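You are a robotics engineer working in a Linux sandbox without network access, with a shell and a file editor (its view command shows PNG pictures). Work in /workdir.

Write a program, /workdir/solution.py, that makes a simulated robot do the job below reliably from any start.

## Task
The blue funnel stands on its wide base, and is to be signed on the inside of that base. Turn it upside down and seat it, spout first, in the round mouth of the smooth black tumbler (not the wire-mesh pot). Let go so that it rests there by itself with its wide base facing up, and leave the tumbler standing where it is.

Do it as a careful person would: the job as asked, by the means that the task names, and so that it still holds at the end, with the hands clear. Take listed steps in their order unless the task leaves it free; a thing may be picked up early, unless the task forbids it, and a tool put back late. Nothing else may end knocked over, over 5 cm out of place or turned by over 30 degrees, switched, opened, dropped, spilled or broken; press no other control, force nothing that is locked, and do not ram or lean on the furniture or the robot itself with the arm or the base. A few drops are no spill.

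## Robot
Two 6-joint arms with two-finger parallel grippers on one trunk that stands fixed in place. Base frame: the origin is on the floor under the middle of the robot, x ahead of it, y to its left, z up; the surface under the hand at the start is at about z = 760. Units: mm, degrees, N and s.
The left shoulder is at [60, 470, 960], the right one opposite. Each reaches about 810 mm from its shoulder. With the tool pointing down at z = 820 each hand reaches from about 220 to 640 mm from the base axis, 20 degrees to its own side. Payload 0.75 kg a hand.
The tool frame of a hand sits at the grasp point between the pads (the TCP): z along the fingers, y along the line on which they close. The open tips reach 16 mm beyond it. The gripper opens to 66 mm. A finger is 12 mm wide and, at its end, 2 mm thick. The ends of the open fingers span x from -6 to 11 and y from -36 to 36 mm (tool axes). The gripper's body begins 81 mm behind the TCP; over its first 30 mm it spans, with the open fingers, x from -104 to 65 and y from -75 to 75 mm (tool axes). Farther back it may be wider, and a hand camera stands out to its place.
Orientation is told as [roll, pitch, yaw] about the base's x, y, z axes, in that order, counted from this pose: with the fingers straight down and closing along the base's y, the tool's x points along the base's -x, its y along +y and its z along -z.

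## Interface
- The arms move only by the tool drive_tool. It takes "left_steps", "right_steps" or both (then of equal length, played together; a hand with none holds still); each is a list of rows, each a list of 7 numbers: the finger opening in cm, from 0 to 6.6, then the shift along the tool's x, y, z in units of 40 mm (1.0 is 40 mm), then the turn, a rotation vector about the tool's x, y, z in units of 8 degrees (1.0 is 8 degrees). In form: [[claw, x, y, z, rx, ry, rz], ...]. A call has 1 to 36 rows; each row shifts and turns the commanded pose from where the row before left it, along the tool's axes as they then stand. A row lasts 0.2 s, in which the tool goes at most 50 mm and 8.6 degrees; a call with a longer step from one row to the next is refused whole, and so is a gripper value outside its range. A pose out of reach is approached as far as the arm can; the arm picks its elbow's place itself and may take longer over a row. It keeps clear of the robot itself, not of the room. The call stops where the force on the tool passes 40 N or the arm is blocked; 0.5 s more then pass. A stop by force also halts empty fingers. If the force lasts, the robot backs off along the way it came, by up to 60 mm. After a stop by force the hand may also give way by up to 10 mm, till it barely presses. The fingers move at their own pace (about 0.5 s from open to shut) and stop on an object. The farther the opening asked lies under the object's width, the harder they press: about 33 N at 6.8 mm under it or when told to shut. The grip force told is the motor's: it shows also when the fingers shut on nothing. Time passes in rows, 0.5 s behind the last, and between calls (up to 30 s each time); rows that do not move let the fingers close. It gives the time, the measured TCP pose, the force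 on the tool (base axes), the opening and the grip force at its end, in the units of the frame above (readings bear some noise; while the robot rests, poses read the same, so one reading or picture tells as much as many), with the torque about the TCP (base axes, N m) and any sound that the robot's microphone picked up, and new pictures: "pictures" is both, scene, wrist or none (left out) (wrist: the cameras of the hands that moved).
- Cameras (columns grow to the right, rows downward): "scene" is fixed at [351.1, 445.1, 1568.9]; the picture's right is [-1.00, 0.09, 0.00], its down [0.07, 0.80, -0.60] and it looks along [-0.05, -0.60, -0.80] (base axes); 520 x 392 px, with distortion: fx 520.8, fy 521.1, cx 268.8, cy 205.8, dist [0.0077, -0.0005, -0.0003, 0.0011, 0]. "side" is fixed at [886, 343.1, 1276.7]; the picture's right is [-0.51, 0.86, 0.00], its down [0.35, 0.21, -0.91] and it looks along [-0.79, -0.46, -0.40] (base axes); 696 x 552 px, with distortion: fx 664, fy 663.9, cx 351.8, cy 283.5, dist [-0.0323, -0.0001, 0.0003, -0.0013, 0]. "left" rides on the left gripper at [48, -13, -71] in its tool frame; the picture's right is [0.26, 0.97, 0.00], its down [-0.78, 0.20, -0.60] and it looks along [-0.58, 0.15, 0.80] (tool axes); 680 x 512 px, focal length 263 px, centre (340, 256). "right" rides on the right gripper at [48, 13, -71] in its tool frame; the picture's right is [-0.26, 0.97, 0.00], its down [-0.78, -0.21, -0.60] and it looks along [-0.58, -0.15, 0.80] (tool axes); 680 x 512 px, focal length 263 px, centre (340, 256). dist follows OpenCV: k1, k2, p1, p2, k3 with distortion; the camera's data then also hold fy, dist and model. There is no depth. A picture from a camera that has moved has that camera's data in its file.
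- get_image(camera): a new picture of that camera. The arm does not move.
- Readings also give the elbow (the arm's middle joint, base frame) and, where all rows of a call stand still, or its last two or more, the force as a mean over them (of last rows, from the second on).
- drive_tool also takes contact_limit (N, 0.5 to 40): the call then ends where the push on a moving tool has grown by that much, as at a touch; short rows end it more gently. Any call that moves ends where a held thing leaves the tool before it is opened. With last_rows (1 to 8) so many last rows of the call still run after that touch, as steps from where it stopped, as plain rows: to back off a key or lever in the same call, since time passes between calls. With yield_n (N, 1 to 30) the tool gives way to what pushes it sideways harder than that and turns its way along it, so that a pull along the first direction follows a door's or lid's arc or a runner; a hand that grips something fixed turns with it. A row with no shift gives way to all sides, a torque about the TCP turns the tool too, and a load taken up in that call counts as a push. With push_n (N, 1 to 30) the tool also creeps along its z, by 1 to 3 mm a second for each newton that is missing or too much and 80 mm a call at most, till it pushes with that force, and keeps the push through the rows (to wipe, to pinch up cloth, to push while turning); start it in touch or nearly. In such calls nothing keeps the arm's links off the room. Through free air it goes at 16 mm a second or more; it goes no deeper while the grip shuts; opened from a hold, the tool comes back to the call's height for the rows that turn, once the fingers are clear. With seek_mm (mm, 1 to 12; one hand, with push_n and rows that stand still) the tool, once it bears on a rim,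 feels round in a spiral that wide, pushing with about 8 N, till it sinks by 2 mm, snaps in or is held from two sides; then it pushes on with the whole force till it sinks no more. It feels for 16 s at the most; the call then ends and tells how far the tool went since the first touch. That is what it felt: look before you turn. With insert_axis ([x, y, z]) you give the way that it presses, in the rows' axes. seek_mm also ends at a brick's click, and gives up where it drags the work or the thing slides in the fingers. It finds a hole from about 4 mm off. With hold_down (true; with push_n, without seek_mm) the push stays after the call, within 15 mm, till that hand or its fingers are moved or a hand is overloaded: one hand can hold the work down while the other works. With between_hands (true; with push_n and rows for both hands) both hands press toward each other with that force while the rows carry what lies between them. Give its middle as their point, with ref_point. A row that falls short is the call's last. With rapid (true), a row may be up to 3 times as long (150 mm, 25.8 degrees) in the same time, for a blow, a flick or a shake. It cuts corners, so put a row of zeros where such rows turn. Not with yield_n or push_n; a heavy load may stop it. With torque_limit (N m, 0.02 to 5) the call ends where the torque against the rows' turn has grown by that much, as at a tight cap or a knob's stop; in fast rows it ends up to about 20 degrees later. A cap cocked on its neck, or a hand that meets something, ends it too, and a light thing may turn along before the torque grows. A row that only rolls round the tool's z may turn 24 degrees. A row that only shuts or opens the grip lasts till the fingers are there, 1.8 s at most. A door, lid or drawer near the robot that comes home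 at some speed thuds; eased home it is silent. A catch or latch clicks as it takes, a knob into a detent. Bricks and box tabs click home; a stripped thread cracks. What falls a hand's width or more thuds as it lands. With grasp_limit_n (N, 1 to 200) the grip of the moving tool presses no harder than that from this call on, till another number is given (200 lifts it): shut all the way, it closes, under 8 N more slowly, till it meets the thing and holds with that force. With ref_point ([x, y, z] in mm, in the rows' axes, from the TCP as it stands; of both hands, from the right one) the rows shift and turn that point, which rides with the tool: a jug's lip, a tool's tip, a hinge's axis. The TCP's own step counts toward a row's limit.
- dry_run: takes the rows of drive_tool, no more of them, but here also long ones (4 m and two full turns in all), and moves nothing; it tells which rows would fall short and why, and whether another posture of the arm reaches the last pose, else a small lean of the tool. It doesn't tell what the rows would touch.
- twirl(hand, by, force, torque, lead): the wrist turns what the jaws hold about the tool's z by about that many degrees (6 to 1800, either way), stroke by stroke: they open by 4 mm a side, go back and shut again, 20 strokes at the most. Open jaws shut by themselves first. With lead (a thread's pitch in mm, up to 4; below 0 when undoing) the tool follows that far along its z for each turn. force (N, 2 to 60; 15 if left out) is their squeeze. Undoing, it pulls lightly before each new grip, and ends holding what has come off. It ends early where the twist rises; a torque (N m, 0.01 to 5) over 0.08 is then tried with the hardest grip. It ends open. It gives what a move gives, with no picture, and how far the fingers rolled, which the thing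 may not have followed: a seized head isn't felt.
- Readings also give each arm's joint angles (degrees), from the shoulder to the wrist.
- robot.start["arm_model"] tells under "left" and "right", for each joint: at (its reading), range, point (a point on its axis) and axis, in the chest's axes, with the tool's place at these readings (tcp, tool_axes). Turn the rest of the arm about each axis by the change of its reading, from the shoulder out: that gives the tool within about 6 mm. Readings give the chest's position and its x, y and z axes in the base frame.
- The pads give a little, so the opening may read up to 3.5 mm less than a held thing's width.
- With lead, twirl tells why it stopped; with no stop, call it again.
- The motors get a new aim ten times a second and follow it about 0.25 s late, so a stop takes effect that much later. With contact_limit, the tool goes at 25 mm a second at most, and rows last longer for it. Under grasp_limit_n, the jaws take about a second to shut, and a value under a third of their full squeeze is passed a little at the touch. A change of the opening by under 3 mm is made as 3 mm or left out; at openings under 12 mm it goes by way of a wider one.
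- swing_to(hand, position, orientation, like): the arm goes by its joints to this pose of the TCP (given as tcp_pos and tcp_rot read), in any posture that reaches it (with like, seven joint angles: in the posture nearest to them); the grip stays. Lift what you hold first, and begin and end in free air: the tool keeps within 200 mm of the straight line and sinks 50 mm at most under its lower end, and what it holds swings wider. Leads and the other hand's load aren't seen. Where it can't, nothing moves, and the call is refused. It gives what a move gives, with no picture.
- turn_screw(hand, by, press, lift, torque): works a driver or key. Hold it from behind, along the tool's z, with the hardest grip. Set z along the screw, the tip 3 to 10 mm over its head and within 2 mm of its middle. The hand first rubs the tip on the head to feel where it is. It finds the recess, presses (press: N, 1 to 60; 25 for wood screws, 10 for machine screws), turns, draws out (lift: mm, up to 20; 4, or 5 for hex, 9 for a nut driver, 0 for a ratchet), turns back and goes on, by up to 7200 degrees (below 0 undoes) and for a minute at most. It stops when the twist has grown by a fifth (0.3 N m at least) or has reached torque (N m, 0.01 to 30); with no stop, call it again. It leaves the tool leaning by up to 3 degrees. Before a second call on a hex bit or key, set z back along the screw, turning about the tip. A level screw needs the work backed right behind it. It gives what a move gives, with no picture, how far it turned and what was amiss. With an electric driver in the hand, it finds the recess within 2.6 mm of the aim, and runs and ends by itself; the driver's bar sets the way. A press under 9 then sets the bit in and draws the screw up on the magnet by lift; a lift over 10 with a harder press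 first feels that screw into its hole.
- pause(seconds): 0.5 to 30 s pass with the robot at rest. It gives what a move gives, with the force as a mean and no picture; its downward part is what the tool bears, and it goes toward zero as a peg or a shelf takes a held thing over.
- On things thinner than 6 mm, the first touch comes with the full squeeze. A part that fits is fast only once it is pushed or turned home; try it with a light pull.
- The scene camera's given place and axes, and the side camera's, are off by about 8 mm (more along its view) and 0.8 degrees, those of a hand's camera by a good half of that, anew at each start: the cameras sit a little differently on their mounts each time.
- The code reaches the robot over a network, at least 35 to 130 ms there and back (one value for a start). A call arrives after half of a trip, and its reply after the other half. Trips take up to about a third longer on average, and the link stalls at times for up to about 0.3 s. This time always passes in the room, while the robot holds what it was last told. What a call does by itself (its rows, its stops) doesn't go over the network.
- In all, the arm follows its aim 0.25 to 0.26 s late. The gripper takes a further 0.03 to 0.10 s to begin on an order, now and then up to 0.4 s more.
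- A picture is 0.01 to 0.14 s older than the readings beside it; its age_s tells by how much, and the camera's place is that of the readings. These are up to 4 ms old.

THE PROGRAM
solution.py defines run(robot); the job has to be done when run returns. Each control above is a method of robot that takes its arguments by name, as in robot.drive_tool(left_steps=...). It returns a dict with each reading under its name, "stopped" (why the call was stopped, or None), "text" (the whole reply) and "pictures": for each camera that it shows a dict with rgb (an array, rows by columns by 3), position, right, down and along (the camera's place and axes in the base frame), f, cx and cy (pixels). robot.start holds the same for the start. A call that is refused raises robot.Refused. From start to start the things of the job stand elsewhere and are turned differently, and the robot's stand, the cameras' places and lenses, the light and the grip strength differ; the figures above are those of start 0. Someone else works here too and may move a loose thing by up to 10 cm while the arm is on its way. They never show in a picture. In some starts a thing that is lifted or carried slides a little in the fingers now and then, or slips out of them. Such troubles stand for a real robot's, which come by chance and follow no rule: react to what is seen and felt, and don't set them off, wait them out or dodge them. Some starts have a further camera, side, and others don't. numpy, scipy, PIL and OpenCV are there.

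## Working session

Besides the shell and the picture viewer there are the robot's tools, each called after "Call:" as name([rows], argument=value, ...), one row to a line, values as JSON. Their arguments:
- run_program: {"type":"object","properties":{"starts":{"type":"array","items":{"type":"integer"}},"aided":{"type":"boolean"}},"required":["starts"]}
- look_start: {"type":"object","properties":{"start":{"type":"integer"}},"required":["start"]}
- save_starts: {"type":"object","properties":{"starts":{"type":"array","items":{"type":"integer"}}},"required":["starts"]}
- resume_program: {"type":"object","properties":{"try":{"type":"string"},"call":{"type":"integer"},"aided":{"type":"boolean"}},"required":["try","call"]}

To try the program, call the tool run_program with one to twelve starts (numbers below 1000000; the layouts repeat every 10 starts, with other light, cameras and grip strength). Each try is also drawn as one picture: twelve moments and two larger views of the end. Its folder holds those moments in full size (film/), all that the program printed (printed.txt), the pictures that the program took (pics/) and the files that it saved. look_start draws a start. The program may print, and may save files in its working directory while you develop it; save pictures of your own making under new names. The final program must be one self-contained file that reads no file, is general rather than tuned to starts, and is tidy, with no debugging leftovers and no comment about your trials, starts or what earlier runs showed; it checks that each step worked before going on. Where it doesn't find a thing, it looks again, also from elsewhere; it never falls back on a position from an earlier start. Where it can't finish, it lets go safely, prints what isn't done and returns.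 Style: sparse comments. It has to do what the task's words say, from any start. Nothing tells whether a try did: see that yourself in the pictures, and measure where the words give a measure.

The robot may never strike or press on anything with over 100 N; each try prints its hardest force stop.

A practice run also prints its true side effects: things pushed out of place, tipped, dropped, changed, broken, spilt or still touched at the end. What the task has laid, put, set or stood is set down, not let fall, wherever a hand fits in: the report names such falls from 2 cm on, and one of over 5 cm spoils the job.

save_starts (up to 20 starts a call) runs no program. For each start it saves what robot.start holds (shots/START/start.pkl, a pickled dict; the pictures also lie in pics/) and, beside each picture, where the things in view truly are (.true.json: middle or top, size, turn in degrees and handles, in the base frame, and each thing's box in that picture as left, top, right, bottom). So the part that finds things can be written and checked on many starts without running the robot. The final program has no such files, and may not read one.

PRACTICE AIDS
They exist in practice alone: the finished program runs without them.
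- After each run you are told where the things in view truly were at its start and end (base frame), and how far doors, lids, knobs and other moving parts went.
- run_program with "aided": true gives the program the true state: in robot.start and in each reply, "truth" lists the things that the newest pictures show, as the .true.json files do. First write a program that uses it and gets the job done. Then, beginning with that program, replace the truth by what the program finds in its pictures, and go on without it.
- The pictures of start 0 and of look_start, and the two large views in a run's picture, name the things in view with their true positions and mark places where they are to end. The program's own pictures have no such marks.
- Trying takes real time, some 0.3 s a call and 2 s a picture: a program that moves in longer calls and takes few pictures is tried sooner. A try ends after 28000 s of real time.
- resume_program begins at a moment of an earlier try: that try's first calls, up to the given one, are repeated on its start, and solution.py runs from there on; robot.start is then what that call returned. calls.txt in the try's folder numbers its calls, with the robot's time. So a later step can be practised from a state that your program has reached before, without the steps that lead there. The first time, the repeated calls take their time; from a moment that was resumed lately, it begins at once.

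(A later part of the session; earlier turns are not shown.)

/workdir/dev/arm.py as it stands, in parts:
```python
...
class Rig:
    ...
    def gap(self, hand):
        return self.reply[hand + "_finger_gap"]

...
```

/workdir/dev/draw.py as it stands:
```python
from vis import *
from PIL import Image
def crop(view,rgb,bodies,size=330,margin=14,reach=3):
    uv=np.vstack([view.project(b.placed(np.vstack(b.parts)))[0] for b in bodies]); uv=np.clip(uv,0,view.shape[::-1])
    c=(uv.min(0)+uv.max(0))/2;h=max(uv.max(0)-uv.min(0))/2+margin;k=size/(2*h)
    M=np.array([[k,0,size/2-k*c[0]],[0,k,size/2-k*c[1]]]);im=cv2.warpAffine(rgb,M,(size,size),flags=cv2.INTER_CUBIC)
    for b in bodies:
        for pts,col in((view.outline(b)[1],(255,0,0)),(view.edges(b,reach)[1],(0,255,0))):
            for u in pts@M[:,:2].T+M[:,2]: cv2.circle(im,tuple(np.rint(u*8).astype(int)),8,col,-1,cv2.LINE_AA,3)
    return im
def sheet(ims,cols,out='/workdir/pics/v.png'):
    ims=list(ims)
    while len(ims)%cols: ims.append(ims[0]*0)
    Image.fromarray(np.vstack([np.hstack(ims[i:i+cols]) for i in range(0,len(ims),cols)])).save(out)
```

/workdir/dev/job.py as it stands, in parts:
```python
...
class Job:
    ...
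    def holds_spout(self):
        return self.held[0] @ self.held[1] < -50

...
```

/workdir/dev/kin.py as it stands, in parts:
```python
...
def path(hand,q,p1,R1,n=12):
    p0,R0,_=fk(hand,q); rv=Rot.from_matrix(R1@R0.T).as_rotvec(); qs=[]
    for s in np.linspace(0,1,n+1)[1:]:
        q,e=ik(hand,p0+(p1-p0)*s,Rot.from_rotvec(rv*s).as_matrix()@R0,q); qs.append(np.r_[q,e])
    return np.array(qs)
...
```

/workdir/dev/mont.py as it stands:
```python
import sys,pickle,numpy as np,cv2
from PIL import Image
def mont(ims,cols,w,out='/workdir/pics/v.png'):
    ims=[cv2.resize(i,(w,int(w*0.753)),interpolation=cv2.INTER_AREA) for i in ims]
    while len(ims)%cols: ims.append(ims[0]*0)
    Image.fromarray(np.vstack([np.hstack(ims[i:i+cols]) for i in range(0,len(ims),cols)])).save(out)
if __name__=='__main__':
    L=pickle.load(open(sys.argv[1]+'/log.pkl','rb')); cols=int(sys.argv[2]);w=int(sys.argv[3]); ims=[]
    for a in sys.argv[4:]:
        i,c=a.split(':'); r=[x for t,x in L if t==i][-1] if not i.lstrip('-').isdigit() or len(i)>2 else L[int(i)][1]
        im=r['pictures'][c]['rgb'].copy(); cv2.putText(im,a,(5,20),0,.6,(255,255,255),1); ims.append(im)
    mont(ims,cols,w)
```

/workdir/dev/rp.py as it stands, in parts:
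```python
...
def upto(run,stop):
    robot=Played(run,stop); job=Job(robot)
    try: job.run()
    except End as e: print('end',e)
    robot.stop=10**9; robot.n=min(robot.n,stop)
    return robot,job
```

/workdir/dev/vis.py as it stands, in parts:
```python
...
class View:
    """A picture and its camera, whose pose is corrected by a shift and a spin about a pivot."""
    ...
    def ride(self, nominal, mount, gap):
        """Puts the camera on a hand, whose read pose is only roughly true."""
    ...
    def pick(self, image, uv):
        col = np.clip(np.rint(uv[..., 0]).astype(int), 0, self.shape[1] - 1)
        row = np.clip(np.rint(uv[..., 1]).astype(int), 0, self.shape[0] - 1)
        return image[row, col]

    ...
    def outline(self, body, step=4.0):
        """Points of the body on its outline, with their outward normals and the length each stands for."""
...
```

```bash
cd /workdir/dev; cat job.py
```

```text
# ---------------------------------------------------------------- the job

TRIES = 8
OPEN = 66.0
PAD = np.array([2.7, 0.0, 0.0])  # middle of the pads in the tool frame
SPOUT_GRIP = 96.0  # height of the pads over the wide base
RIM_SLANT = 31 * DEG  # between the fingers on the rim and the funnel's axis
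PASS_HEIGHT = TABLE + 230
CARRY_HEIGHT = TABLE + 285  # of the wide base, with the spout's tip over the tumbler's rim


def other(hand):
    return HANDS[hand == "left"]


def side(hand):
    return 1.0 if hand == "left" else -1.0


def level(v):
    return v * [1, 1, 0]


def backed(pose, distance):
    return pose[0] - distance * pose[1][:, 2], pose[1]


def raised(pose, height):
    return pose[0] + height * UP, pose[1]


def spout_grip(funnel, R):
    return funnel.p + SPOUT_GRIP * funnel.axis - R @ PAD, R


def rim_grip(funnel, outward, flip):
    """The tool pose with a finger on either face of the wall, at the rim in that direction."""
    a, u = funnel.axis, across(outward, funnel.axis)
    R = frame(a * np.cos(RIM_SLANT) - u * np.sin(RIM_SLANT), flip * u)
    return funnel.p + 51.5 * u + 10.5 * a - R @ PAD, R


class Job:
    def __init__(self, robot):
        self.rig = Rig(robot)
        self.funnel = self.tumbler = self.tab = self.spot = None
        self.holder = None
        self.held = self.held_tab = None  # the funnel's base and axis, and its tab, in the holder's tool frame
        self.errors = {}  # each camera's last correction
        self.tools = {}  # each hand's pose as last seen

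    # ---- seeing

    def calibrate(self):
        rig = self.rig
        for hand, arm in rig.arms.items():
            reply = rig.robot.start
            for x in (None, 400, 480):
                if x:
                    self.park(hand, x)
                    reply = dict(rig.reply, pictures=rig.robot.get_image(camera=hand)["pictures"])
                mount, met = fit_mount(reply, hand)
                if met > 380:
                    arm.mount = mount
                    break

    def view(self, name):
        view = self.rig.view(name)
        view.error = self.errors.get(name, view.error)
        return view

    def keep(self, views):
        for view in views:
            self.errors[view.name] = view.error
            if view.tool:
                self.tools[view.name] = view.corrected(*view.tool)
            if view.name == self.holder:
                p, R = self.tools[view.name]
                axis = self.funnel.axis @ R
                self.held_tab = swing(self.held[1], axis) @ self.held_tab
                self.held = ((self.funnel.p - p) @ R, axis)

    def search(self, colour, views):
        """Finds the funnel or the tumbler in these views, else from further places with the free hands."""
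        def best(views):
            found = [(*detect(view, colour), view) for view in views]
            found = [f for f in found if f[1] is not None]
            if not found:
                return None
            _, body, view = max(found, key=lambda f: sum(g[0] for g in found + [f] if norm(g[1].p - f[1].p) < 60))
            if colour == "blue":
                self.tab = tab_direction(view, body)
            return body

        body = best(views)
        for x, y, lean in ((380, 200, 0), (430, 170, 20), (300, 170, 0), (380, 380, 10), (450, 330, 30)):
            for hand in HANDS:
                if body is None and hand != self.holder:
                    self.park(hand, x, y, lean * DEG)
                    body = best([self.view(name) for name in [hand] + self.rig.fixed])
        if body is None:
            raise Trouble("the funnel is not to be seen" if colour == "blue" else "the tumbler is not to be seen")
        return body

    def follow(self, view, guesses, reaches=(40, 90)):
        """Fits the funnel in a hand's view, near one of the poses in which it is expected."""
        start = view.error
        for guess, reach in itertools.product(guesses, reaches):
            funnel, view.error = copy.copy(guess), start
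            if reach:
                aim_view(view, funnel, reach)
            fit([view], [funnel], (24, 16, 10, 6, 4, 3, 2) if reach else (10, 6, 4, 3, 2))
            if borne_out(view, funnel):
                self.funnel = funnel
                self.keep([view])
                return
        raise Trouble(f"the {view.name} hand's camera does not show the funnel where it should be")

    def is_gripping(self, hand):
        return 1.2 < self.rig.gap(hand) < 26

    def check_hold(self):
        """Makes sure that the funnel is still in the hand, and sees how it sits there."""
        if not self.is_gripping(self.holder):
            raise Trouble("the funnel is no longer in the fingers")
        view = self.view(self.holder)
        view.screen = {"blue": self.tumbler}
        p, R = view.corrected(*view.tool)
        pivots = [R @ turn([0, a * DEG, 0]) for a in (0, 20, -20, 40, -40, 65, -65)]
        self.follow(view.pinned(), [make_funnel(p + S @ self.held[0], S @ self.held[1]) for S in pivots], (0, 25, 70))
        return view

    def reckon(self):
        """Moves the held funnel along with the hand's readings."""
        if not self.is_gripping(self.holder):
            raise Trouble("the funnel is no longer in the fingers")
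        (p, R), error = self.rig.pose(self.holder), self.errors[self.holder]
        p, R = self.tools[self.holder] = p + error[:3], turn(error[3:]) @ R
        self.funnel = make_funnel(p + R @ self.held[0], R @ self.held[1])
        print('    reckon', self.off_seat(), 'axis', self.funnel.axis / DEG)  # dev

    def look_at_seat(self):
        """Fits funnel and tumbler in each view, then in all together. False unless some view bears out both."""
        views = [self.check_hold()] if self.holder else []
        views += [self.view(name) for name in self.rig.cameras if name != self.holder]
        bodies, edges = [make_funnel(self.funnel.p, self.funnel.axis), make_tumbler(self.tumbler.p)], {}
        for j, view in enumerate(views):
            funnel, tumbler = pair = [copy.copy(body) for body in bodies]
            view.screen = {"blue": tumbler, "dark": funnel}
            if view.name != self.holder:
                aim_view(view, funnel, 50 if view.tool else 25)
                fit([view], [funnel], (24, 16, 10, 6, 4, 3, 2) if view.tool else (10, 6, 4, 3, 2))
            slide_body(view, tumbler, 30 if view.tool else 15)
            fit([view], pair, (12, 8, 5, 3, 2))
            edges.update({(i, j): view.edges(body, 2) for i, body in enumerate(pair) if borne_out(view, body)})
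            DEBUG(view, pair)  # dev
        if not any((0, j) in edges and (1, j) in edges for j in range(len(views))):
            return False
        met = fit(views, bodies, (100, 30, 10, 4, 2, 2), edges)
        print('    met', [(views[j].name, i, int(met[i, j]), int(e[3].sum())) for (i, j), e in edges.items()])  # dev
        self.funnel, self.tumbler = bodies
        self.keep([view for j, view in enumerate(views) if (0, j) in edges])
        print('    seat', self.off_seat(), 'axis', self.funnel.axis / DEG, 'held', self.held[0], self.held[1] * 100, 'tumbler', self.tumbler.p)  # dev
        return True

    def off_seat(self):
        return self.funnel.p - self.tumbler.p - SEAT * UP

    def is_seated(self):
        off = self.off_seat()
        return angle(self.funnel.axis, -UP) < 8 * DEG and abs(off[2]) < 8 and norm(off[:2]) < 14

    # ---- moving

    def park(self, hand, x=380, y=260, lean=0.0):
        """Takes an empty hand up and to its own side, looking at the table."""
        arm = self.rig.arms[hand]
        p, R = arm.aim
        goal = np.array([x, side(hand) * y, TABLE + 320]), frame([np.sin(lean), 0, -np.cos(lean)], [0, 1, 0])
        inward = unit(level(arm.shoulder - p))
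        options = []
        for pull in (0, 60, 120):
            clear = (p + max(0.0, TABLE + 260 - p[2]) * UP + pull * inward, R)
            options.append((pull / 100, [clear, goal]))
            for roll in (-120 * DEG, 120 * DEG):
                midway = ((clear[0] + goal[0]) / 2, swing(R[:, 2], -UP) @ R @ turn(roll * UP))
                options.append((3 + pull / 100, [clear, midway, goal]))
        arm.opening = OPEN
        try:
            goals = self.rig.easiest(hand, options)
        except Trouble:
            self.rig.go(hand, [options[0][1][0]])
            self.rig.swing_to(hand, goal)
        else:
            self.rig.go(hand, goals)

    def let_go(self, hand):
        """Opens the hand, draws it back along its fingers and parks it."""
        rig = self.rig
        if hand == self.holder:
            self.holder = None
        if rig.arms[hand].opening < OPEN:
            rig.grip(hand, OPEN)
        p, R = rig.pose(hand)
        if self.funnel and norm(p - self.funnel.p - 40 * self.funnel.axis) < 130:
            rig.nudge(hand, -70 * self.tools.get(hand, (p, R))[1][:, 2], mm=15)
        self.park(hand)

    def approach(self, hand, grip, distances, tolerance):
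        """Closes in on the pose grip(funnel) along the fingers, looking and correcting at each distance."""
        rig = self.rig
        for distance in list(distances) + [0, 0, 0, None]:
            before = self.funnel
            self.follow(self.view(hand), [before])
            self.tab = swing(before.axis, self.funnel.axis) @ self.tab
            (p, R), (goal, G) = self.tools[hand], grip(self.funnel)
            miss = (goal - p) @ G
            print('    miss', miss, rotvec(R.T @ G) / DEG)  # dev
            if np.all(abs(miss) < np.array(tolerance) * (2 if distance is None else 1)):
                return
            if distance is None or (miss[2] < 35 and norm(miss[:2]) > 22):
                break
            if norm(miss[:2]) > 20:
                rig.nudge(hand, G[:, :2] @ miss[:2], G @ R.T, 20)
                p, R = p + G[:, :2] @ miss[:2], G
            # The joints lag the same only if the hand keeps coming from the same side.
            run_up = 25 * G[:, 2] * (miss[2] - distance < 10)
            rig.nudge(hand, goal - distance * G[:, 2] - p, G @ R.T, run_up=run_up)
        raise Trouble(f"the {hand} hand does not line up with the funnel")

    def take(self, hand, widths):
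        self.rig.grip(hand, 0.0)
        if not widths[0] < self.rig.gap(hand) < widths[1]:
            raise Trouble(f"the {hand} hand missed its grip")
        p, R = self.tools[hand]
        self.holder, self.held, self.held_tab = hand, ((self.funnel.p - p) @ R, self.funnel.axis @ R), self.tab @ R

    def holds_spout(self):
        return self.held[0] @ self.held[1] < -50

    def holding_pose(self, p, axis, spin):
        """The tool pose that puts the held funnel's base at p and its axis that way, spun about it."""
        R = self.rig.arms[self.holder].aim[1]
        R = turn(spin * axis) @ swing(R @ self.held[1], axis) @ R
        return p - R @ self.held[0], R

    def carry(self, options):
        hand = self.holder
        self.rig.go(hand, self.rig.easiest(hand, options, self.held[0]), 25.0, 6.0, self.held[0])
        self.check_hold()

    def lift(self, height):
        """Raises the held funnel's base to that height, drawing it in where the arm would be stretched."""
        arm, rise = self.rig.arms[self.holder], height - self.funnel.p[2]
        if rise > 15:
            inward = unit(level(arm.shoulder - arm.aim[0]))
            first = raised(arm.aim, rise if self.funnel.axis[2] < -0.7 else min(rise, 25.0))
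            self.carry([(pull / 15, [first, (arm.aim[0] + rise * UP + pull * inward, arm.aim[1])]) for pull in (0, 30, 60, 100)])

    # ---- steps

    def survey(self):
        """With both hands empty, finds the tumbler and the funnel, which may have come to lie in it."""
        if self.tumbler and self.funnel and norm(self.off_seat()[:2]) < 100:
            self.funnel = make_funnel(self.tumbler.p + SEAT * UP, -UP)
            for hand in sorted(HANDS, key=lambda hand: -self.reach(hand, self.tumbler)):
                self.watch(hand, 24)
                if self.look_at_seat():
                    self.tab = tab_direction(self.view(hand), self.funnel)
                    return self.park(hand)
                self.park(hand)
        views = [self.view(name) for name in self.rig.cameras]
        self.tumbler = self.search("dark", views)
        self.funnel = self.search("blue", views)
        self.spot = self.funnel.p
        print('    found', self.funnel.p, self.funnel.axis, 'tab', self.tab, 'tumbler', self.tumbler.p)  # dev

    def reach(self, hand, body):
        return norm(level(body.p - self.rig.arms[hand].shoulder))

    def pick_by_spout(self):
        rig = self.rig
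        hand = min(HANDS, key=lambda h: max(self.reach(h, self.funnel) / 620, self.reach(other(h), self.tumbler) / 700))
        self.park(other(hand))
        out = unit(level(self.funnel.p - rig.arms[hand].shoulder))
        options = []
        for lean in np.array([0, 10, 20, 30, 40]) * DEG:
            grip = spout_grip(self.funnel, frame(out * np.sin(lean) - UP * np.cos(lean), np.cross(UP, out)))
            options.append((lean / (8 * DEG), [backed(grip, 110), grip]))
        above, (_, R) = rig.easiest(hand, options)
        rig.go(hand, [above])
        view = self.view(hand)
        self.follow(view, [self.funnel])
        self.tab = tab_direction(view, self.funnel)
        self.approach(hand, lambda funnel: spout_grip(funnel, R), (55, 28), [2.5, 4.0, 5.0])
        self.take(hand, (9, 24))

    def pick_by_rim(self):
        """Takes a funnel that lies on its side, or sits askew in the tumbler."""
        rig, funnel = self.rig, self.funnel
        top = across(UP + 0.05 * heading(0), funnel.axis)
        options = []
        for hand, spin, flip in itertools.product(HANDS, np.arange(-180, 180, 15) * DEG, (1, -1)):
            outward = turn(spin * funnel.axis) @ top
            grip = rim_grip(funnel, outward, flip)
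            if grip[1][2, 2] < -0.6 and grip[0][2] > TABLE + 65 and angle(outward, self.tab) > 45 * DEG:
                goals = [raised(backed(grip, 100), 40), backed(grip, 100), grip]
                cost = max(0, self.reach(hand, self.tumbler) - 600) / 10 + 5 * (1 + grip[1][2, 2])
                options.append((cost + rig.strain(hand, goals), hand, goals, outward, flip))
        cost, hand, goals, outward, flip = min(options, key=lambda option: option[0], default=[OUT_OF_REACH] * 5)
        if cost >= OUT_OF_REACH:
            raise Trouble("the funnel lies out of reach")
        self.park(other(hand))
        rig.go(hand, goals[:2])
        self.funnel = make_funnel(funnel.p, funnel.axis)
        self.approach(hand, lambda funnel: rim_grip(funnel, outward, flip), (50, 22), [6.0, 3.0, 4.0])
        self.take(hand, (1.5, 10))

    def pass_over(self):
        """Holds the funnel out with its wide base to the other hand, which takes it by the top of its rim."""
        rig, giver = self.rig, self.holder
        taker = other(giver)

        def rim_ways(funnel):
            grips = [rim_grip(funnel, UP, flip) for flip in (1, -1)]
            return [(float(grip[1][0, 0] > 0), [backed(grip, 100), grip]) for grip in grips]

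        self.lift(TABLE + 155)
        options = []
        for x, y, azimuth in itertools.product((400, 440, 480), (-60, -10, 40, 90), (90, 78)):
            p, axis = np.array([x, side(giver) * y, PASS_HEIGHT]), heading(side(giver) * azimuth * DEG)
            cost = min(cost + rig.strain(taker, goals) for cost, goals in rim_ways(make_funnel(p, axis)))
            cost += max(0, 170 - norm(level(p - self.tumbler.p))) / 40 + max(0, self.tumbler.p[0] - x) / 50
            for spin in np.arange(-150, 151, 15) * DEG:
                pose = self.holding_pose(p, axis, spin)
                if angle(pose[1] @ self.held_tab, UP) > 55 * DEG:
                    options.append((cost + 3 * (1 - abs(pose[1][2, 1])) + 0.3 * abs(spin), [pose]))
        self.carry(options)
        standoff, (_, R) = rig.easiest(taker, rim_ways(self.funnel))
        rig.go(taker, [backed(standoff, 40), standoff])
        self.check_hold()
        self.tab = self.tools[giver][1] @ self.held_tab
        self.approach(taker, lambda funnel: rim_grip(funnel, UP, np.sign(R[2, 1])), (50, 22), [6.0, 3.0, 4.0])
        given = self.held, self.held_tab
        self.take(taker, (1.5, 10))
        try:
            self.check_hold()
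        except Trouble:
            self.holder, (self.held, self.held_tab) = giver, given
            raise
        self.let_go(giver)
        self.check_hold()

    def hover(self):
        """Brings the funnel, spout down, over the tumbler."""
        self.lift(CARRY_HEIGHT)
        p = np.append(self.tumbler.p[:2], CARRY_HEIGHT)
        to_watcher = unit(level(self.rig.arms[other(self.holder)].shoulder - p))
        options = []
        for spin in np.arange(-180, 180, 15) * DEG:
            over, seated = (self.holding_pose(q, -UP, spin) for q in (p, self.tumbler.p + SEAT * UP))
            in_the_way = max(0.0, unit(level(over[0] - p)) @ to_watcher + 0.2)
            options.append((0.3 * abs(spin) + 6 * in_the_way, [over, seated]))
        self.carry([(0, self.rig.easiest(self.holder, options, self.held[0])[:1])])

    def watch(self, hand, dip):
        """Sets a free hand's camera to see the tumbler's mouth, and what is over it, from the side."""
        arm, target = self.rig.arms[hand], self.tumbler.p + 160 * UP
        out = unit(level(target - arm.shoulder))
        options = []
        for distance, swerve, more in itertools.product((300, 350, 410), (0, 15, -15, 30, -30), (0, -6, 6, 12)):
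            ahead = turn(swerve * DEG * UP) @ out
            sight, z = (ahead * np.cos(d * DEG) - UP * np.sin(d * DEG) for d in (dip + more, dip + more + 18))
            R = frame(z, np.cross(UP, ahead))
            cost = distance / 30 + abs(swerve) / 30 + abs(more) / 6
            options.append((cost, [(target - distance * sight - R @ arm.mount[0], R)]))
        self.rig.go(hand, self.rig.easiest(hand, options))

    def seat(self):
        """Lowers the funnel into the tumbler's mouth, looking and correcting on the way, and lets go."""
        rig, hand = self.rig, self.holder
        self.hover()
        self.watch(other(hand), 34)
        heights = [58, 28, 11, 1]
        for _ in range(12):
            self.reckon()
            # Lower down, funnel and tumbler hide too much of each other.
            if self.off_seat()[2] > 20 and not self.look_at_seat():
                self.lift(CARRY_HEIGHT)
                self.tumbler = self.search("dark", [self.view(name) for name in rig.cameras])
                raise Trouble("the tumbler was not where it had been seen")
            off = self.off_seat()
            aside, tilt = norm(off[:2]), angle(self.funnel.axis, -UP)
            if off[2] < 4.5 and aside < 4 and tilt < 4 * DEG:
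                return self.let_go(hand)
            lower = next((h for h in heights if h < off[2] - 5), heights[-1])
            height = lower if aside + 60 * tilt < 6 + 0.5 * lower else max(off[2] - 4, heights[-2])
            (p, R), S = self.tools[hand], swing(self.funnel.axis, -UP)
            rig.nudge(hand, self.tumbler.p + (SEAT + height) * UP - S @ R @ self.held[0] - p, S, 8.0)
        raise Trouble("the funnel does not line up with the tumbler")

    def set_down(self):
        """Lays the held funnel back on the table, where it was found."""
        (rim, _), (tip, length) = FUNNEL[0], FUNNEL[-1]
        dip = np.arctan2(rim - tip, length)
        rests = [(UP, 0.0)] if self.holds_spout() else [
            (heading(a) * np.cos(dip) - UP * np.sin(dip), rim * np.cos(dip)) for a in np.arange(12) * 30 * DEG]
        self.lift(CARRY_HEIGHT)
        away = level(self.spot - self.tumbler.p)
        spots = [self.tumbler.p + unit(away) * distance for distance in (max(norm(away), 150), 150)]
        options = []
        for spot, (axis, height), spin in itertools.product(spots, rests, np.arange(-180, 180, 30) * DEG):
            pose = self.holding_pose(spot - 30 * level(axis) + (height + 4) * UP, axis, spin)
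            if pose[1][2, 2] < -0.6 and pose[0][2] > TABLE + 65:
                options.append((5 * (1 + pose[1][2, 2]), [raised(pose, 150), pose]))
        hand = self.holder
        self.rig.go(hand, self.rig.easiest(hand, options, self.held[0]), 15.0, 6.0, self.held[0])
        self.let_go(hand)

    def attempt(self):
        """Goes on from the present state. True if the funnel is seen to rest in its seat."""
        if not self.holder:
            self.survey()
            if self.is_seated():
                return True
            if self.funnel.axis[2] > 0.9:
                self.pick_by_spout()
            else:
                self.pick_by_rim()
        self.check_hold()
        if self.holds_spout():
            self.pass_over()
        self.seat()

    def tried(self, step, *args):
        try:
            return step(*args)
        except (Trouble, self.rig.robot.Refused) as trouble:
            print("Trouble:", trouble)

    def clear_hands(self):
        """Parks every hand that does not hold the funnel."""
        if self.holder and not self.is_gripping(self.holder):
            self.holder = None
        for hand in HANDS:
            if hand != self.holder:
                self.tried(self.let_go, hand)

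    def run(self):
        self.tried(self.calibrate)
        for count in range(1, TRIES + 1):
            if self.tried(self.attempt):
                return print("The funnel rests in the tumbler.")
            self.clear_hands()
            if self.holder and count % 4 == 0:
                self.tried(self.set_down)
        print("Not done: the funnel is not seated in the tumbler.")


def run(robot):
    Job(robot).run()
```

```bash
cd /workdir/dev; cat lg.py rp.py t8.py; ls /workdir; ls /workdir/runs* 2>/dev/null | head -30
```

```text
import sys,pickle,glob,numpy as np,cv2
from mont import mont
def folder(run):
    a,_,b=str(run).partition('/'); return glob.glob(f'/workdir/runs/{int(a):03d}_start{b or "*"}')[0]
def load(run):
    f=open(folder(run)+'/log.pkl','rb'); L=[]
    while True:
        try: L.append(pickle.load(f))
        except EOFError: return L
if __name__=='__main__':
    L=load(sys.argv[1]); ims=[]
    for a in sys.argv[4:]:
        i,_,c=a.partition(':'); P=L[int(i)][2]['pictures']; im=P[c or list(P)[0]]['rgb'].copy(); cv2.putText(im,a,(5,22),0,.7,(255,255,255),2); ims.append(im)
    mont(ims,int(sys.argv[2]),int(sys.argv[3]))
import sys
for n in ('vis','arm','job'): exec(compile(open(f'/workdir/dev/{n}.py').read(),n+'.py','exec'))
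from lg import load
import draw
np.set_printoptions(precision=1,suppress=True,linewidth=170)
def DEBUG(*a): pass
class End(BaseException): pass
class Played:
    class Refused(Exception): pass
    def __init__(s,run,stop=10**9):
        s.L=load(run); s.start=s.L[0][2]; s.n=0; s.stop=stop
    def __getattr__(s,name):
        def call(**kw):
            s.n+=1
            if s.n>=min(len(s.L),s.stop+1): raise End('log over')
            n,k,r=s.L[s.n]
            if n!=name or k.get('camera')!=kw.get('camera') or [a for a in k if 'steps' in a]!=[a for a in kw if 'steps' in a]: raise End(f'diverged at {s.n}: {n} {list(k)} vs {name} {list(kw)}')
            return r
        return call
_init=View.__init__
def _i(s,name,picture): _init(s,name,picture); s.raw=picture['rgb']
View.__init__=_i
def rel(v,f):
    p,R=v.corrected(*v.tool); return (f.p-p)@R, 100*f.axis@R
def shot(v,bodies,size=520):
    im=(255*(v.raw/255.)**.7).astype(np.uint8); return draw.crop(v,im,bodies,size)
def upto(run,stop):
    robot=Played(run,stop); job=Job(robot)
    try: job.run()
    except End as e: print('end',e)
    robot.stop=10**9; robot.n=min(robot.n,stop)
    return robot,job
from rp import *
import rp,io,contextlib
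ims=[]
def watch(run,stop,show=()):
    old=Job.follow
    def follow(s,view,guesses,reaches=(40,90)):
        try: old(s,view,guesses,reaches); ok=1
        except Trouble: ok=0; raise
        finally:
            f=s.funnel; p,a=rel(view,f); a=a/100
            if not ok: f=copy.copy(guesses[0]); fit([view],[f],(10,6,4,3,2)); p,a=rel(view,f); a=a/100
            n=s.rig.robot.n
            print(run,n,view.name,ok,'pad',p+a*96,'axis',a*57.3,np.array(agreement(view,f))*100,s.rig.gap(view.name),file=sys.stderr)
            if n in show: ims.append(shot(view,[f],400))
    Job.follow=follow
    with contextlib.redirect_stdout(io.StringIO()): robot,job=upto(run,stop)
    Job.follow=old
    print('mount',job.rig.arms['left'].mount[0],fit_mount(robot.start,'left')[1],file=sys.stderr)
if __name__=='__main__':
    watch('11/655',24,(16,18,22)); watch('10/5',18,(14,16,18)); watch('11/988',18)
    draw.sheet(ims,3)
__pycache__
crop.py
dev
fitprof.py
pics
runs
shots
show.py
solution.py
start0
002_start2
003_start2
004_start2
005_start2
006_start2
007_start2
008_start2
009_start0
009_start1
009_start3
009_start4
009_start5
009_start6
010_start14
010_start15
010_start5
010_start7
010_start8
010_start9
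011_start100
011_start1099
011_start211
011_start322
011_start433
011_start544
011_start655
011_start766
011_start877
011_start988
```

```bash
cd /workdir/dev; cut -c1-220 ../runs/011_start655/full.txt | head -70; rm -f ../pics/v.png; python t8.py 2>&1 | tail -30
```

```text
  #1 scene  #2 right  #3 left  #4 side    found [505.4 181.1 760. ] [ 0. -0.  1.] tab [0.4 0.9 0. ] tumbler [510.2 -56.9 760. ]
  #5 t4.0 r n9 p[ 383. -259. 1072.] q[33.  6. 80.  0. 95. 33.] F[14. 11.  6.] gap 66.0/0.1  
  #6 t9.0 l n22 p[493. 195. 960.] q[33. 26. 73. -1. 72.  0.] F[-18.  11.  -5.] gap 66.0/0.0  
  #7 left  #8 left    miss [-12.7  -2.1 119. ] [-2.2 -1.6  0.6]
  #9 t11.5 l n8 p[512. 179. 901.] q[34. 32. 74. -4. 63.  2.] F[ 4. -3.  6.] gap 66.0/0.0  
  #10 left    miss [ 11.7 103.6  56.7] [ 1.2  2.5 -2.3]
  #11 t13.7 l n7 p[554. 271. 896.] q[22. 34. 72. -0. 65. -9.] F[-21.   8.  -2.] gap 66.0/0.2  
  #12 t15.0 l n4 p[561. 270. 872.] q[22. 36. 72. -0. 62. -9.] F[-4.  2.  5.] gap 66.0/0.1  
  #13 left    miss [18.9 10.5 22.2] [-1.1 -1.1  1.8]
  #14 t16.3 l n3 p[549. 288. 848.] q[ 21.  35.  80.  -1.  58. -12.] F[22. -8. -2.] gap 66.0/0.1  
  #15 t17.7 l n4 p[555. 285. 847.] q[ 21.  35.  80.  -1.  55. -12.] F[-2.  0.  5.] gap 66.0/0.1  
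  #16 left    miss [ 1.9 -0.1  1.9] [-0.1  0.3 -0.2]
  #17 t19.2 l n2 p[556. 285. 848.] q[ 21.  35.  80.  -1.  55. -12.] F[-0.  0.  6.] gap 11.8/33.4  
  #18 leftTrouble: the left hand's camera does not show the funnel where it should be
  #19 t21.4 r n3 p[ 382. -260. 1073.] q[33.  6. 81.  0. 95. 33.] F[6. 5. 2.] gap 66.0/0.1  
  #20 left  #21 t24.0 l n8 p[555. 285. 978.] q[ 21.  30.  62.  -1.  80. -12.] F[ -3.   2. -10.] gap 11.7/32.6  
  #22 left  #23 t28.8 l n18 p[435. 186. 985.] q[ 12.  27. 109.  96.  84. -55.] F[3. 1. 5.] gap 10.7/32.4  
  #24 left  #25 t32.1 r n13 p[ 387.   17. 1105.] q[48. 15. 80. 42. 39. 38.] F[-10. -13.  -3.] gap 66.0/0.1  
  #26 left  #27 right    miss [ -7.8 -12.3 141.8] [ 5.2  3.9 -2.8]
  #28 t35.2 r n11 p[ 404.   85. 1041.] q[51. 32. 62. 37. 43. 42.] F[-14. -17.  -4.] gap 66.0/0.1  
  #29 right    miss [ 2.2  2.7 47.7] [0.  0.4 0.3]
  #30 t36.7 r n4 p[ 406.  106. 1028.] q[52. 37. 56. 35. 44. 44.] F[-15. -20.  -6.] gap 66.0/0.1  
  #31 right    miss [ 0.8  2.6 22.4] [-0.2  0.1  0.2]
  #32 t38.3 r n4 p[ 408.  126. 1016.] q[53. 42. 49. 34. 44. 47.] F[-15. -22.  -4.] gap 66.0/0.0  
  #33 right    miss [ 1.9  2.6 -1.5] [-0.3 -1.  -1.4]
  #34 t39.8 r n2 p[ 407.  128. 1016.] q[53. 42. 49. 34. 44. 47.] F[-5. -9.  0.] gap 2.5/33.3  
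  #35 right  #36 t41.3 l n2 p[434. 186. 983.] q[ 12.  27. 110.  97.  84. -55.] F[-1.  1.  2.] gap 66.0/0.0  
  #37 t43.1 l n6 p[438. 253. 981.] q[  3.  27. 111.  90.  91. -56.] F[ 4. -2.  3.] gap 66.0/0.1  
  #38 t47.2 l n18 p[ 380.  261. 1075.] q[34.  5. 81. -1. 95. 34.] F[-13.  10. -10.] gap 66.0/0.0  
  #39 right  #40 t49.0 r n5 p[ 394.  105. 1069.] q[53. 37. 48. 30. 52. 52.] F[10. 17.  0.] gap 2.3/32.8  
  #41 right  #42 t56.0 r n31 p[ 501. -106. 1034.] q[  31.   31.   55.   25.   76. -143.] F[-19. -11.  -6.] gap 2.3/33.2  
  #43 right  #44 t58.9 l n11 p[ 412.   89. 1062.] q[47.  8. 88.  0. 47. -2.] F[ 2. -1.  8.] gap 66.0/0.0  
    reckon [ -2.5  -1.6 119.8] axis [ -1.2   0.5 -57.3]
  #45 right  #46 scene  #47 left  #48 side    met [('right', 0, 375, 430), ('right', 1, 256, 261), ('scene', 0, 157, 173), ('scene', 1, 151, 162), ('left', 0, 247, 276), ('left', 1, 282, 284), ('side', 0, 286, 321), ('si
    seat [-18.3 -12.8 139.8] axis [ -2.9   6.2 -56.9] held [ -1.1 -46.8  13.8] [ 2.5 50.6 86.2] tumbler [529.1 -51.9 759.9]
  #49 t62.7 r n12 p[521. -95. 958.] q[  33.   38.   56.   19.   68. -144.] F[-15. -11.  -1.] gap 2.3/33.1  
    reckon [-1.6 -1.4 59.4] axis [  0.3   0.3 -57.3]
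  #50 right  #51 scene  #52 left  #53 side    met [('right', 0, 411, 509), ('right', 1, 182, 210), ('scene', 0, 158, 163), ('scene', 1, 123, 131), ('left', 0, 224, 262), ('left', 1, 237, 237), ('side', 0, 288, 355), ('si
    seat [ 3.3  0.5 57. ] axis [ -0.7   0.5 -57.3] held [ -0.5 -47.9  15. ] [ 1.8 51.3 85.8] tumbler [526.5 -53.9 759.9]
  #54 t65.3 r n5 p[521. -94. 934.] q[  34.   38.   61.   18.   63. -145.] F[2. 1. 6.] gap 2.3/32.6  
    reckon [ 1.1 -0.  32.6] axis [  0.3   0.3 -57.3]
  #55 right  #56 scene  #57 left  #58 side    met [('right', 0, 445, 490), ('scene', 0, 135, 137), ('scene', 1, 100, 115), ('left', 0, 194, 219), ('left', 1, 217, 220), ('side', 0, 295, 312), ('side', 1, 174, 185)]
    seat [ 5.1  0.3 31. ] axis [  0.6  -0.7 -57.3] held [ -0.7 -47.7  15.4] [ 2.2 50.2 86.4] tumbler [526.1 -53.2 759.9]
  #59 t67.7 r n4 p[516. -95. 914.] q[  34.   38.   65.   20.   59. -146.] F[3. 2. 5.] gap 2.3/32.7  
    reckon [-2.3 -1.7 10.7] axis [  0.2  -0.4 -57.3]
  #60 t68.8 r n3 p[518. -92. 904.] q[  34.   39.   65.   20.   58. -147.] F[2. 0. 5.] gap 2.3/33.2  
    reckon [-0.6  1.1  0.9] axis [  0.2   0.2 -57.3]
  #61 t70.2 r n2 p[517. -92. 902.] q[  34.   39.   65.   20.   58. -147.] F[-1. -1.  3.] gap 65.7/0.0  
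  #62 t71.9 r n6 p[ 513. -125.  940.] q[  31.   34.   67.   21.   64. -148.] F[19. 12. -2.] gap 65.7/0.0  
  #63 t78.7 r n31 p[ 383. -257. 1072.] q[33.  6. 80.  1. 94. 33.] F[14. 10.  5.] gap 65.7/0.0  
  #64 t81.6 l n12 p[ 381.  258. 1063.] q[34.  6. 82. -1. 94. 34.] F[-2.  1. -8.] gap 66.0/0.0  
  #65 t82.8 r n3 p[ 382. -258. 1072.] q[33.  6. 81.  1. 95. 33.] F[11.  8.  2.] gap 65.7/0.0  
  #66 t85.8 l n12 p[ 408.  107. 1030.] q[ 46.   2. 106.   2.  25.  -4.] F[0. 1. 6.] gap 66.0/0.1  
  #67 scene  #68 right  #69 left  #70 side    met [('scene', 0, 123, 127), ('scene', 1, 72, 83), ('left', 0, 170, 170), ('left', 1, 185, 189), ('side', 0, 259, 265), ('side', 1, 107, 110)]
    seat [-0.9  0.4  0.6] axis [  2.5   0.8 -57.2] held [ -0.7 -47.7  15.4] [ 2.2 50.2 86.4] tumbler [524.5 -62.2 759.9]
  #71 left  #72 t89.8 l n13 p[ 378.  260. 1074.] q[34.  5. 82. -1. 94. 34.] F[-14.   8.  -9.] gap 66.0/0.1  
The funnel rests in the tumbler.
11/655 7 left 1 pad [-13.4   2.2 118.8] axis [ -8.3  -2.3 -56.6] [70.3 69.  91.6] 66.0
11/655 8 left 1 pad [-13.4   2.2 118.7] axis [ -8.3  -2.2 -56.6] [76.5 75.  93.3] 66.0
11/655 10 left 1 pad [ 21.1 101.6  58.1] axis [-12.3   1.6 -55.9] [73.5 69.  99.6] 66.0
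11/655 13 left 1 pad [20.8 11.6 22.4] axis [ -8.8  -1.4 -56.6] [41.6 56.9 93.9] 66.0
11/655 16 left 1 pad [ 4.6 -0.1  1.9] axis [-10.2  -0.  -56.4] [54.7 65.  95.2] 66.0
11/655 18 left 0 pad [11.3 -4.  -0.5] axis [ -9.3  -0.3 -56.5] [26.5 44.3 93.2] 11.8
11/655 20 left 1 pad [10.1 -3.5  0.8] axis [-10.2   0.1 -56.4] [26.8 48.2 93.4] 11.7
11/655 22 left 1 pad [11.4 -4.  -0. ] axis [ -8.7  -0.3 -56.6] [28.7 49.3 94.6] 11.7
11/655 24 left 1 pad [12.4 -3.7  0.2] axis [ -9.6  -0.5 -56.5] [31.8 56.6 89.8] 10.7
mount [ 44.7 -14.8 -62.8] 586.3058032689783
10/5 7 left 1 pad [  7.6  22.5 109.5] axis [ -9.2  -3.4 -56.5] [91.7 90.5 99.6] 65.9
10/5 8 left 1 pad [  7.6  22.5 109.6] axis [ -9.2  -3.5 -56.5] [93.  91.8 99.6] 65.9
10/5 10 left 1 pad [10.2  1.5 57.3] axis [-10.8  -0.5 -56.3] [74.2 91.6 99.7] 65.9
10/5 12 left 1 pad [ 1.2 -1.5 27.6] axis [-10.    0.4 -56.4] [83.2 93.3 99.9] 65.9
10/5 14 left 1 pad [ 2.8 -0.7 -1. ] axis [ -9.4   0.1 -56.5] [ 82.4  94.1 100. ] 65.9
10/5 16 left 1 pad [ 2.8 -0.4 -1.3] axis [ -9.3   0.2 -56.5] [61.4 88.  99.9] 16.9
10/5 18 left 1 pad [ 2.9 -0.4 -1.4] axis [ -9.1   0.1 -56.6] [59.2 84.4 99.9] 16.9
mount [ 46.2 -10.6 -63.7] 632.5853539166249
11/988 7 left 1 pad [  7.4  -5.2 111.3] axis [  1.    0.2 -57.3] [ 94.9  94.9 100. ] 65.9
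11/988 8 left 1 pad [  7.6  -5.2 111.1] axis [  1.1   0.2 -57.3] [ 94.9  94.9 100. ] 65.9
11/988 10 left 1 pad [ 1.  -4.7 53.5] axis [ -0.   -0.4 -57.3] [ 95.4  94.5 100. ] 65.9
11/988 12 left 1 pad [ 3.4  1.4 32.6] axis [ -0.7  -0.4 -57.3] [ 96.8  95.5 100. ] 65.9
11/988 14 left 1 pad [ 3.4  0.1 -0.2] axis [  0.3   0.1 -57.3] [ 95.4  95.1 100. ] 65.9
11/988 16 left 1 pad [ 3.  -0.3 -1.2] axis [  0.3   0.3 -57.3] [ 74.4  93.1 100. ] 16.6
11/988 18 left 1 pad [ 2.9 -0.3 -1. ] axis [  0.7   0.2 -57.3] [ 75.   93.8 100. ] 16.6
mount [ 46.7 -13.1 -72.6] 531.851582842576
```

View /workdir/pics/v.png

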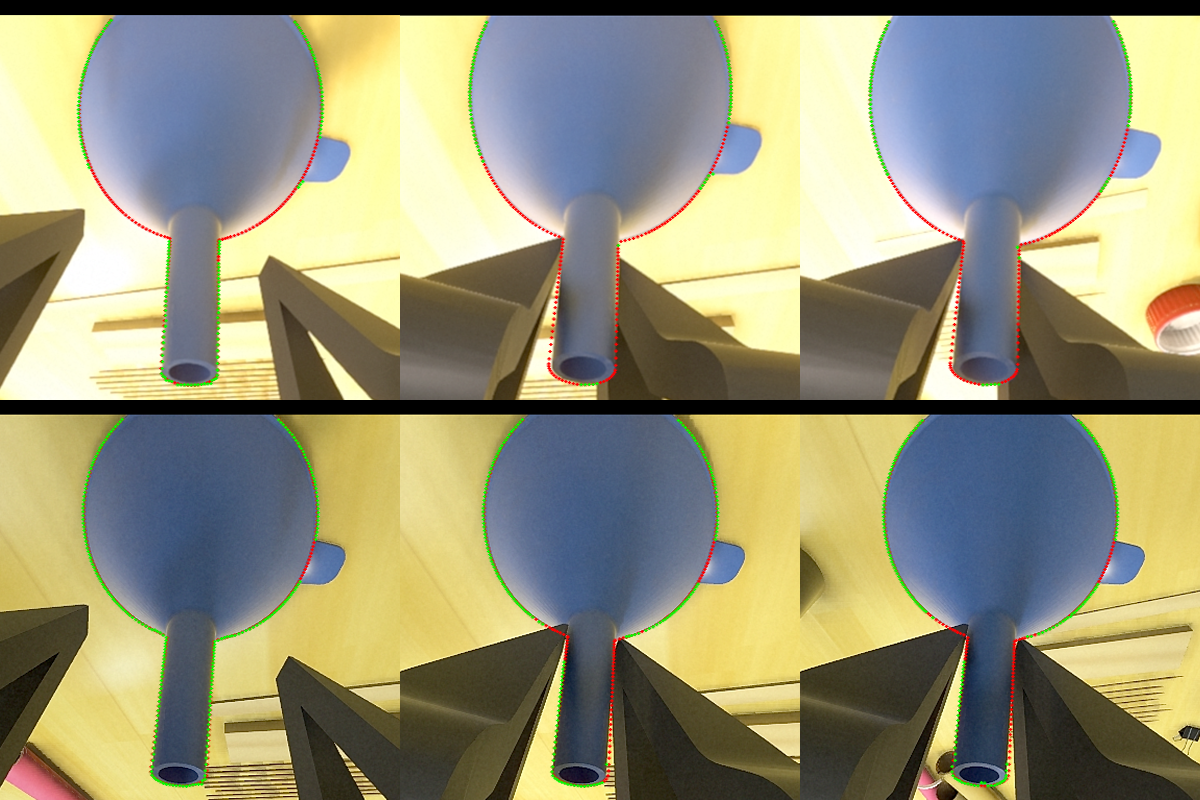

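```bash
cd /workdir/dev; cat > t9.py <<'EOF'
from rp import *
import io,contextlib,glob,os
from multiprocessing import Pool
def one(run):
    out=[]
    old=Job.take; oc=Job.check_hold
    st={'want':False}
    def take(s,hand,widths):
        old(s,hand,widths); st['pre']=s.held; st['want']=True
    def ch(s):
        try: return oc(s)
        finally:
            if st['want']:
                st['want']=False
                def xz(h,z): p,a=h; return (p+a*(z-p[2])/a[2])[:2]
                if s.holds_spout():
                    out.append(f"{run:8} pre0 {xz(st['pre'],0)} pre16 {xz(st['pre'],16)} post0 {xz(s.held,0)} post16 {xz(s.held,16)} lean {st['pre'][1][0]*57:.0f} gap {s.rig.gap(s.holder)} mount {s.rig.arms[s.holder].mount[0]}")
    Job.take=take; Job.check_hold=ch
    with contextlib.redirect_stdout(io.StringIO()): upto(run,24)
    Job.take=old; Job.check_hold=oc
    return out
if __name__=='__main__':
    runs=[f"{int(os.path.basename(f)[:3])}/{f.split('start')[1]}" for f in sorted(glob.glob('/workdir/runs/01[01]*'))]
    with Pool(4) as p:
        for o in p.map(one,runs): print('\n'.join(o))
EOF
nproc; python t9.py
```

```text
2
10/14    pre0 [ 3.5 -0.6] pre16 [ 3.4 -0.7] post0 [ 3.5 -0.3] post16 [ 3.4 -0.3] lean 0 gap 16.7 mount [ 51.7 -10.6 -76.9]
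10/15    pre0 [1.5 0.2] pre16 [4.4 0.2] post0 [ 2.1 -0.3] post16 [ 4.8 -0.3] lean -10 gap 17.0 mount [ 45.1 -10.4 -68.8]
10/5     pre0 [ 2.9 -0.7] pre16 [ 5.6 -0.7] post0 [ 3.  -0.4] post16 [ 5.7 -0.4] lean -9 gap 16.9 mount [ 46.2 -10.6 -63.7]
10/7     pre0 [1.8 0.7] pre16 [1.8 0.7] post0 [ 2.6 -0.8] post16 [ 2.4 -0.8] lean 0 gap 17.1 mount [ 34.3 -13.3 -53.6]
10/8     pre0 [3.1 0.8] pre16 [3.  0.7] post0 [ 3.  -0.2] post16 [ 2.8 -0.3] lean 1 gap 16.5 mount [ 45.  -11.  -70.4]
10/9     pre0 [2.9 1.1] pre16 [2.9 1.1] post0 [ 2.1 -0.5] post16 [ 2.  -0.5] lean 0 gap 16.9 mount [ 51.5 -16.  -67.7]
11/100   pre0 [1.5 0.3] pre16 [1.5 0.3] post0 [1.3 2.3] post16 [1.4 2.3] lean -0 gap 17.3 mount [ 52.5 -14.7 -71.9]
11/1099  pre0 [ 1.2 -0.2] pre16 [ 4.  -0.3] post0 [ 1.6 -0.6] post16 [ 4.4 -0.6] lean -10 gap 16.9 mount [ 54.7 -15.8 -73. ]
11/211   pre0 [ 3.7 -0.4] pre16 [ 3.6 -0.3] post0 [ 3.  -0.5] post16 [ 2.9 -0.4] lean 0 gap 16.7 mount [ 48.1 -14.  -69.1]
11/322   pre0 [ 2.3 -0.5] pre16 [ 2.3 -0.5] post0 [ 2.2 -0.5] post16 [ 2.2 -0.5] lean -0 gap 16.8 mount [ 47.9 -14.3 -65.8]
11/433   pre0 [ 3.2 -0.6] pre16 [ 3.  -0.5] post0 [ 3.3 -0.5] post16 [ 3.1 -0.5] lean 1 gap 16.8 mount [ 56.2 -12.4 -71.8]
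11/544   pre0 [3.6 0.2] pre16 [3.6 0.2] post0 [ 3.6 -0.6] post16 [ 3.4 -0.7] lean 0 gap 16.7 mount [ 43.1 -13.1 -68.5]
11/655   pre0 [ 4.3 -0.1] pre16 [ 7.2 -0.1] post0 [ 4.3 -0.1] post16 [ 7.2 -0.1] lean -10 gap 11.8 mount [ 44.7 -14.8 -62.8]
11/766   pre0 [ 3.3 -0.8] pre16 [ 3.2 -0.8] post0 [ 3.5 -0.6] post16 [ 3.4 -0.6] lean 0 gap 16.6 mount [ 43.1 -16.4 -64.7]
11/877   pre0 [ 2.4 -0.5] pre16 [ 2.4 -0.6] post0 [ 2.5 -0.2] post16 [ 2.6 -0.3] lean -0 gap 16.8 mount [ 43.7  -9.5 -71.6]
11/988   pre0 [3.4 0.1] pre16 [3.3 0.1] post0 [ 3.  -0.3] post16 [ 2.9 -0.4] lean 0 gap 16.6 mount [ 46.7 -13.1 -72.6]
```

```bash
cd /workdir/dev; cat > t10.py <<'EOF'
from rp import *
import io,contextlib
with contextlib.redirect_stdout(io.StringIO()): robot,job=upto('11/655',22)
r=robot.L[22][2]; v=View('left',r['pictures']['left']); a=job.rig.arms['left']; v.ride(a.nominal,a.mount,11.7); v.error=job.errors['left']
X,at,n,l=v.outline(job.funnel)
for k in range(0,len(at),9):
    t=np.array([-12,-8,-5,-2.5,-1,0,1,3,6]); print(at[k].round(), ' '.join('%3d,%3d,%3d|'%tuple(c) for c in v.pick(v.rgb,at[k]+n[k]*t[:,None])))
EOF
python t10.py
```

```text
[316. 200.] 158,145,142| 174,158,144| 202,184,166| 183,165,141| 168,150,125| 119,104, 87| 118,102, 86|  69, 59, 52|  55, 48, 45|
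[287. 185.] 236,220,230| 252,236,241| 254,246,244| 239,230,232| 229,224,228| 243,240,239| 254,254,248| 254,254,244| 254,252,223|
[268. 168.] 226,215,234| 242,227,235| 248,233,235| 242,229,236| 217,211,220| 236,234,238| 254,254,251| 254,254,250| 254,254,247|
[252. 146.] 194,193,226| 207,201,226| 211,203,225| 200,195,220| 193,192,212| 229,230,228| 250,250,231| 254,254,217| 254,254,201|
[240. 118.] 164,174,223| 170,177,223| 172,177,220| 166,173,220| 179,186,214| 216,219,223| 250,250,220| 254,253,198| 254,254,187|
[234.  86.] 147,161,213| 153,165,213| 155,164,213| 152,163,213| 158,167,204| 194,198,210| 239,239,224| 254,254,214| 254,254,213|
[235.  54.] 127,149,204| 131,150,205| 133,151,206| 137,157,212| 150,165,206| 187,196,206| 236,239,216| 254,254,199| 254,254,196|
[241.  27.] 109,135,192| 115,137,193| 117,138,197| 129,149,209| 164,171,199| 209,210,206| 249,249,210| 254,254,202| 254,253,199|
[452.   8.]  85, 92,119|  85, 92,117|  88, 97,134|  96,106,145| 155,150,133| 211,205,152| 233,226,159| 254,254,154| 254,254,147|
[461.  36.]  93, 99,125|  98,101,128|  96,103,140| 103,116,162| 155,153,149| 155,153,149| 211,205,158| 254,253,154| 253,254,152|
[465.  65.] 102,107,137| 107,110,139| 106,110,141| 106,118,161| 122,130,157| 169,171,162| 227,225,175| 253,253,160| 254,254,155|
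[464.  93.] 112,116,144| 119,121,148| 119,121,151| 115,122,162| 142,146,160| 192,192,167| 244,242,173| 254,254,156| 254,254,152|
[455. 126.] 113,121,158| 118,126,163| 121,128,165| 112,127,174| 120,137,185| 135,150,198| 147,160,207| 143,158,207| 130,151,207|
[441. 153.] 150,148,168| 162,156,175| 166,159,178| 160,156,180| 168,168,178| 228,226,197| 228,226,197| 254,254,180| 254,254,153|
[423. 174.] 180,171,178| 198,185,187| 207,191,190| 205,191,196| 189,182,183| 228,226,202| 247,246,210| 254,254,200| 254,254,193|
[403. 189.] 197,181,179| 224,205,199| 235,213,204| 234,214,210| 216,203,178| 229,220,179| 248,243,174| 254,251,142| 254,233,116|
[375. 201.] 196,168,122| 240,213,184| 253,232,215| 235,222,226| 198,188,198| 163,151,154| 142,121, 91| 155,117, 44| 162,124, 52|
[366. 225.]  78, 83, 98|  88, 87, 91| 104, 96, 87| 127,110, 84| 172,147, 99| 174,149,100| 127,107, 68|  56, 44, 30|  61, 49, 39|
[365. 263.]  70, 75, 89|  76, 76, 81|  81, 77, 70| 100, 85, 62| 118, 99, 68| 122,102, 65|  97, 78, 42|  63, 48, 21|  61, 48, 22|
[364. 314.]  47, 58, 89|  57, 66, 94|  56, 65, 93|  58, 66, 89|  57, 61, 79|  47, 47, 56|  40, 36, 35|  40, 32, 22|  40, 32, 20|
[345. 327.]  44, 50, 77|  49, 55, 81|  57, 59, 82|  84, 81, 86| 105,100, 89| 161,155,125| 224,219,174| 252,249,206| 232,225,179|
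[314. 322.]  40, 31, 37|  48, 37, 38|  64, 50, 45|  88, 73, 58| 105, 90, 66| 184,172,140| 232,225,195| 254,254,233| 254,254,232|
[306. 297.]  46, 46, 60|  53, 47, 50|  78, 64, 50| 128,107, 67| 225,206,148| 249,239,176| 250,243,180| 251,247,179| 254,253,179|
[311. 250.]  58, 64, 82|  58, 61, 76|  51, 50, 61|  77, 72, 59| 225,219,175| 251,250,205| 254,254,213| 248,243,205| 113, 91, 51|
[315. 214.]  81, 89,113|  93, 95,110| 104,102,108| 116,109,108| 124,112, 99| 116,102, 80| 102, 87, 63|  66, 55, 42|  49, 43, 44|
```

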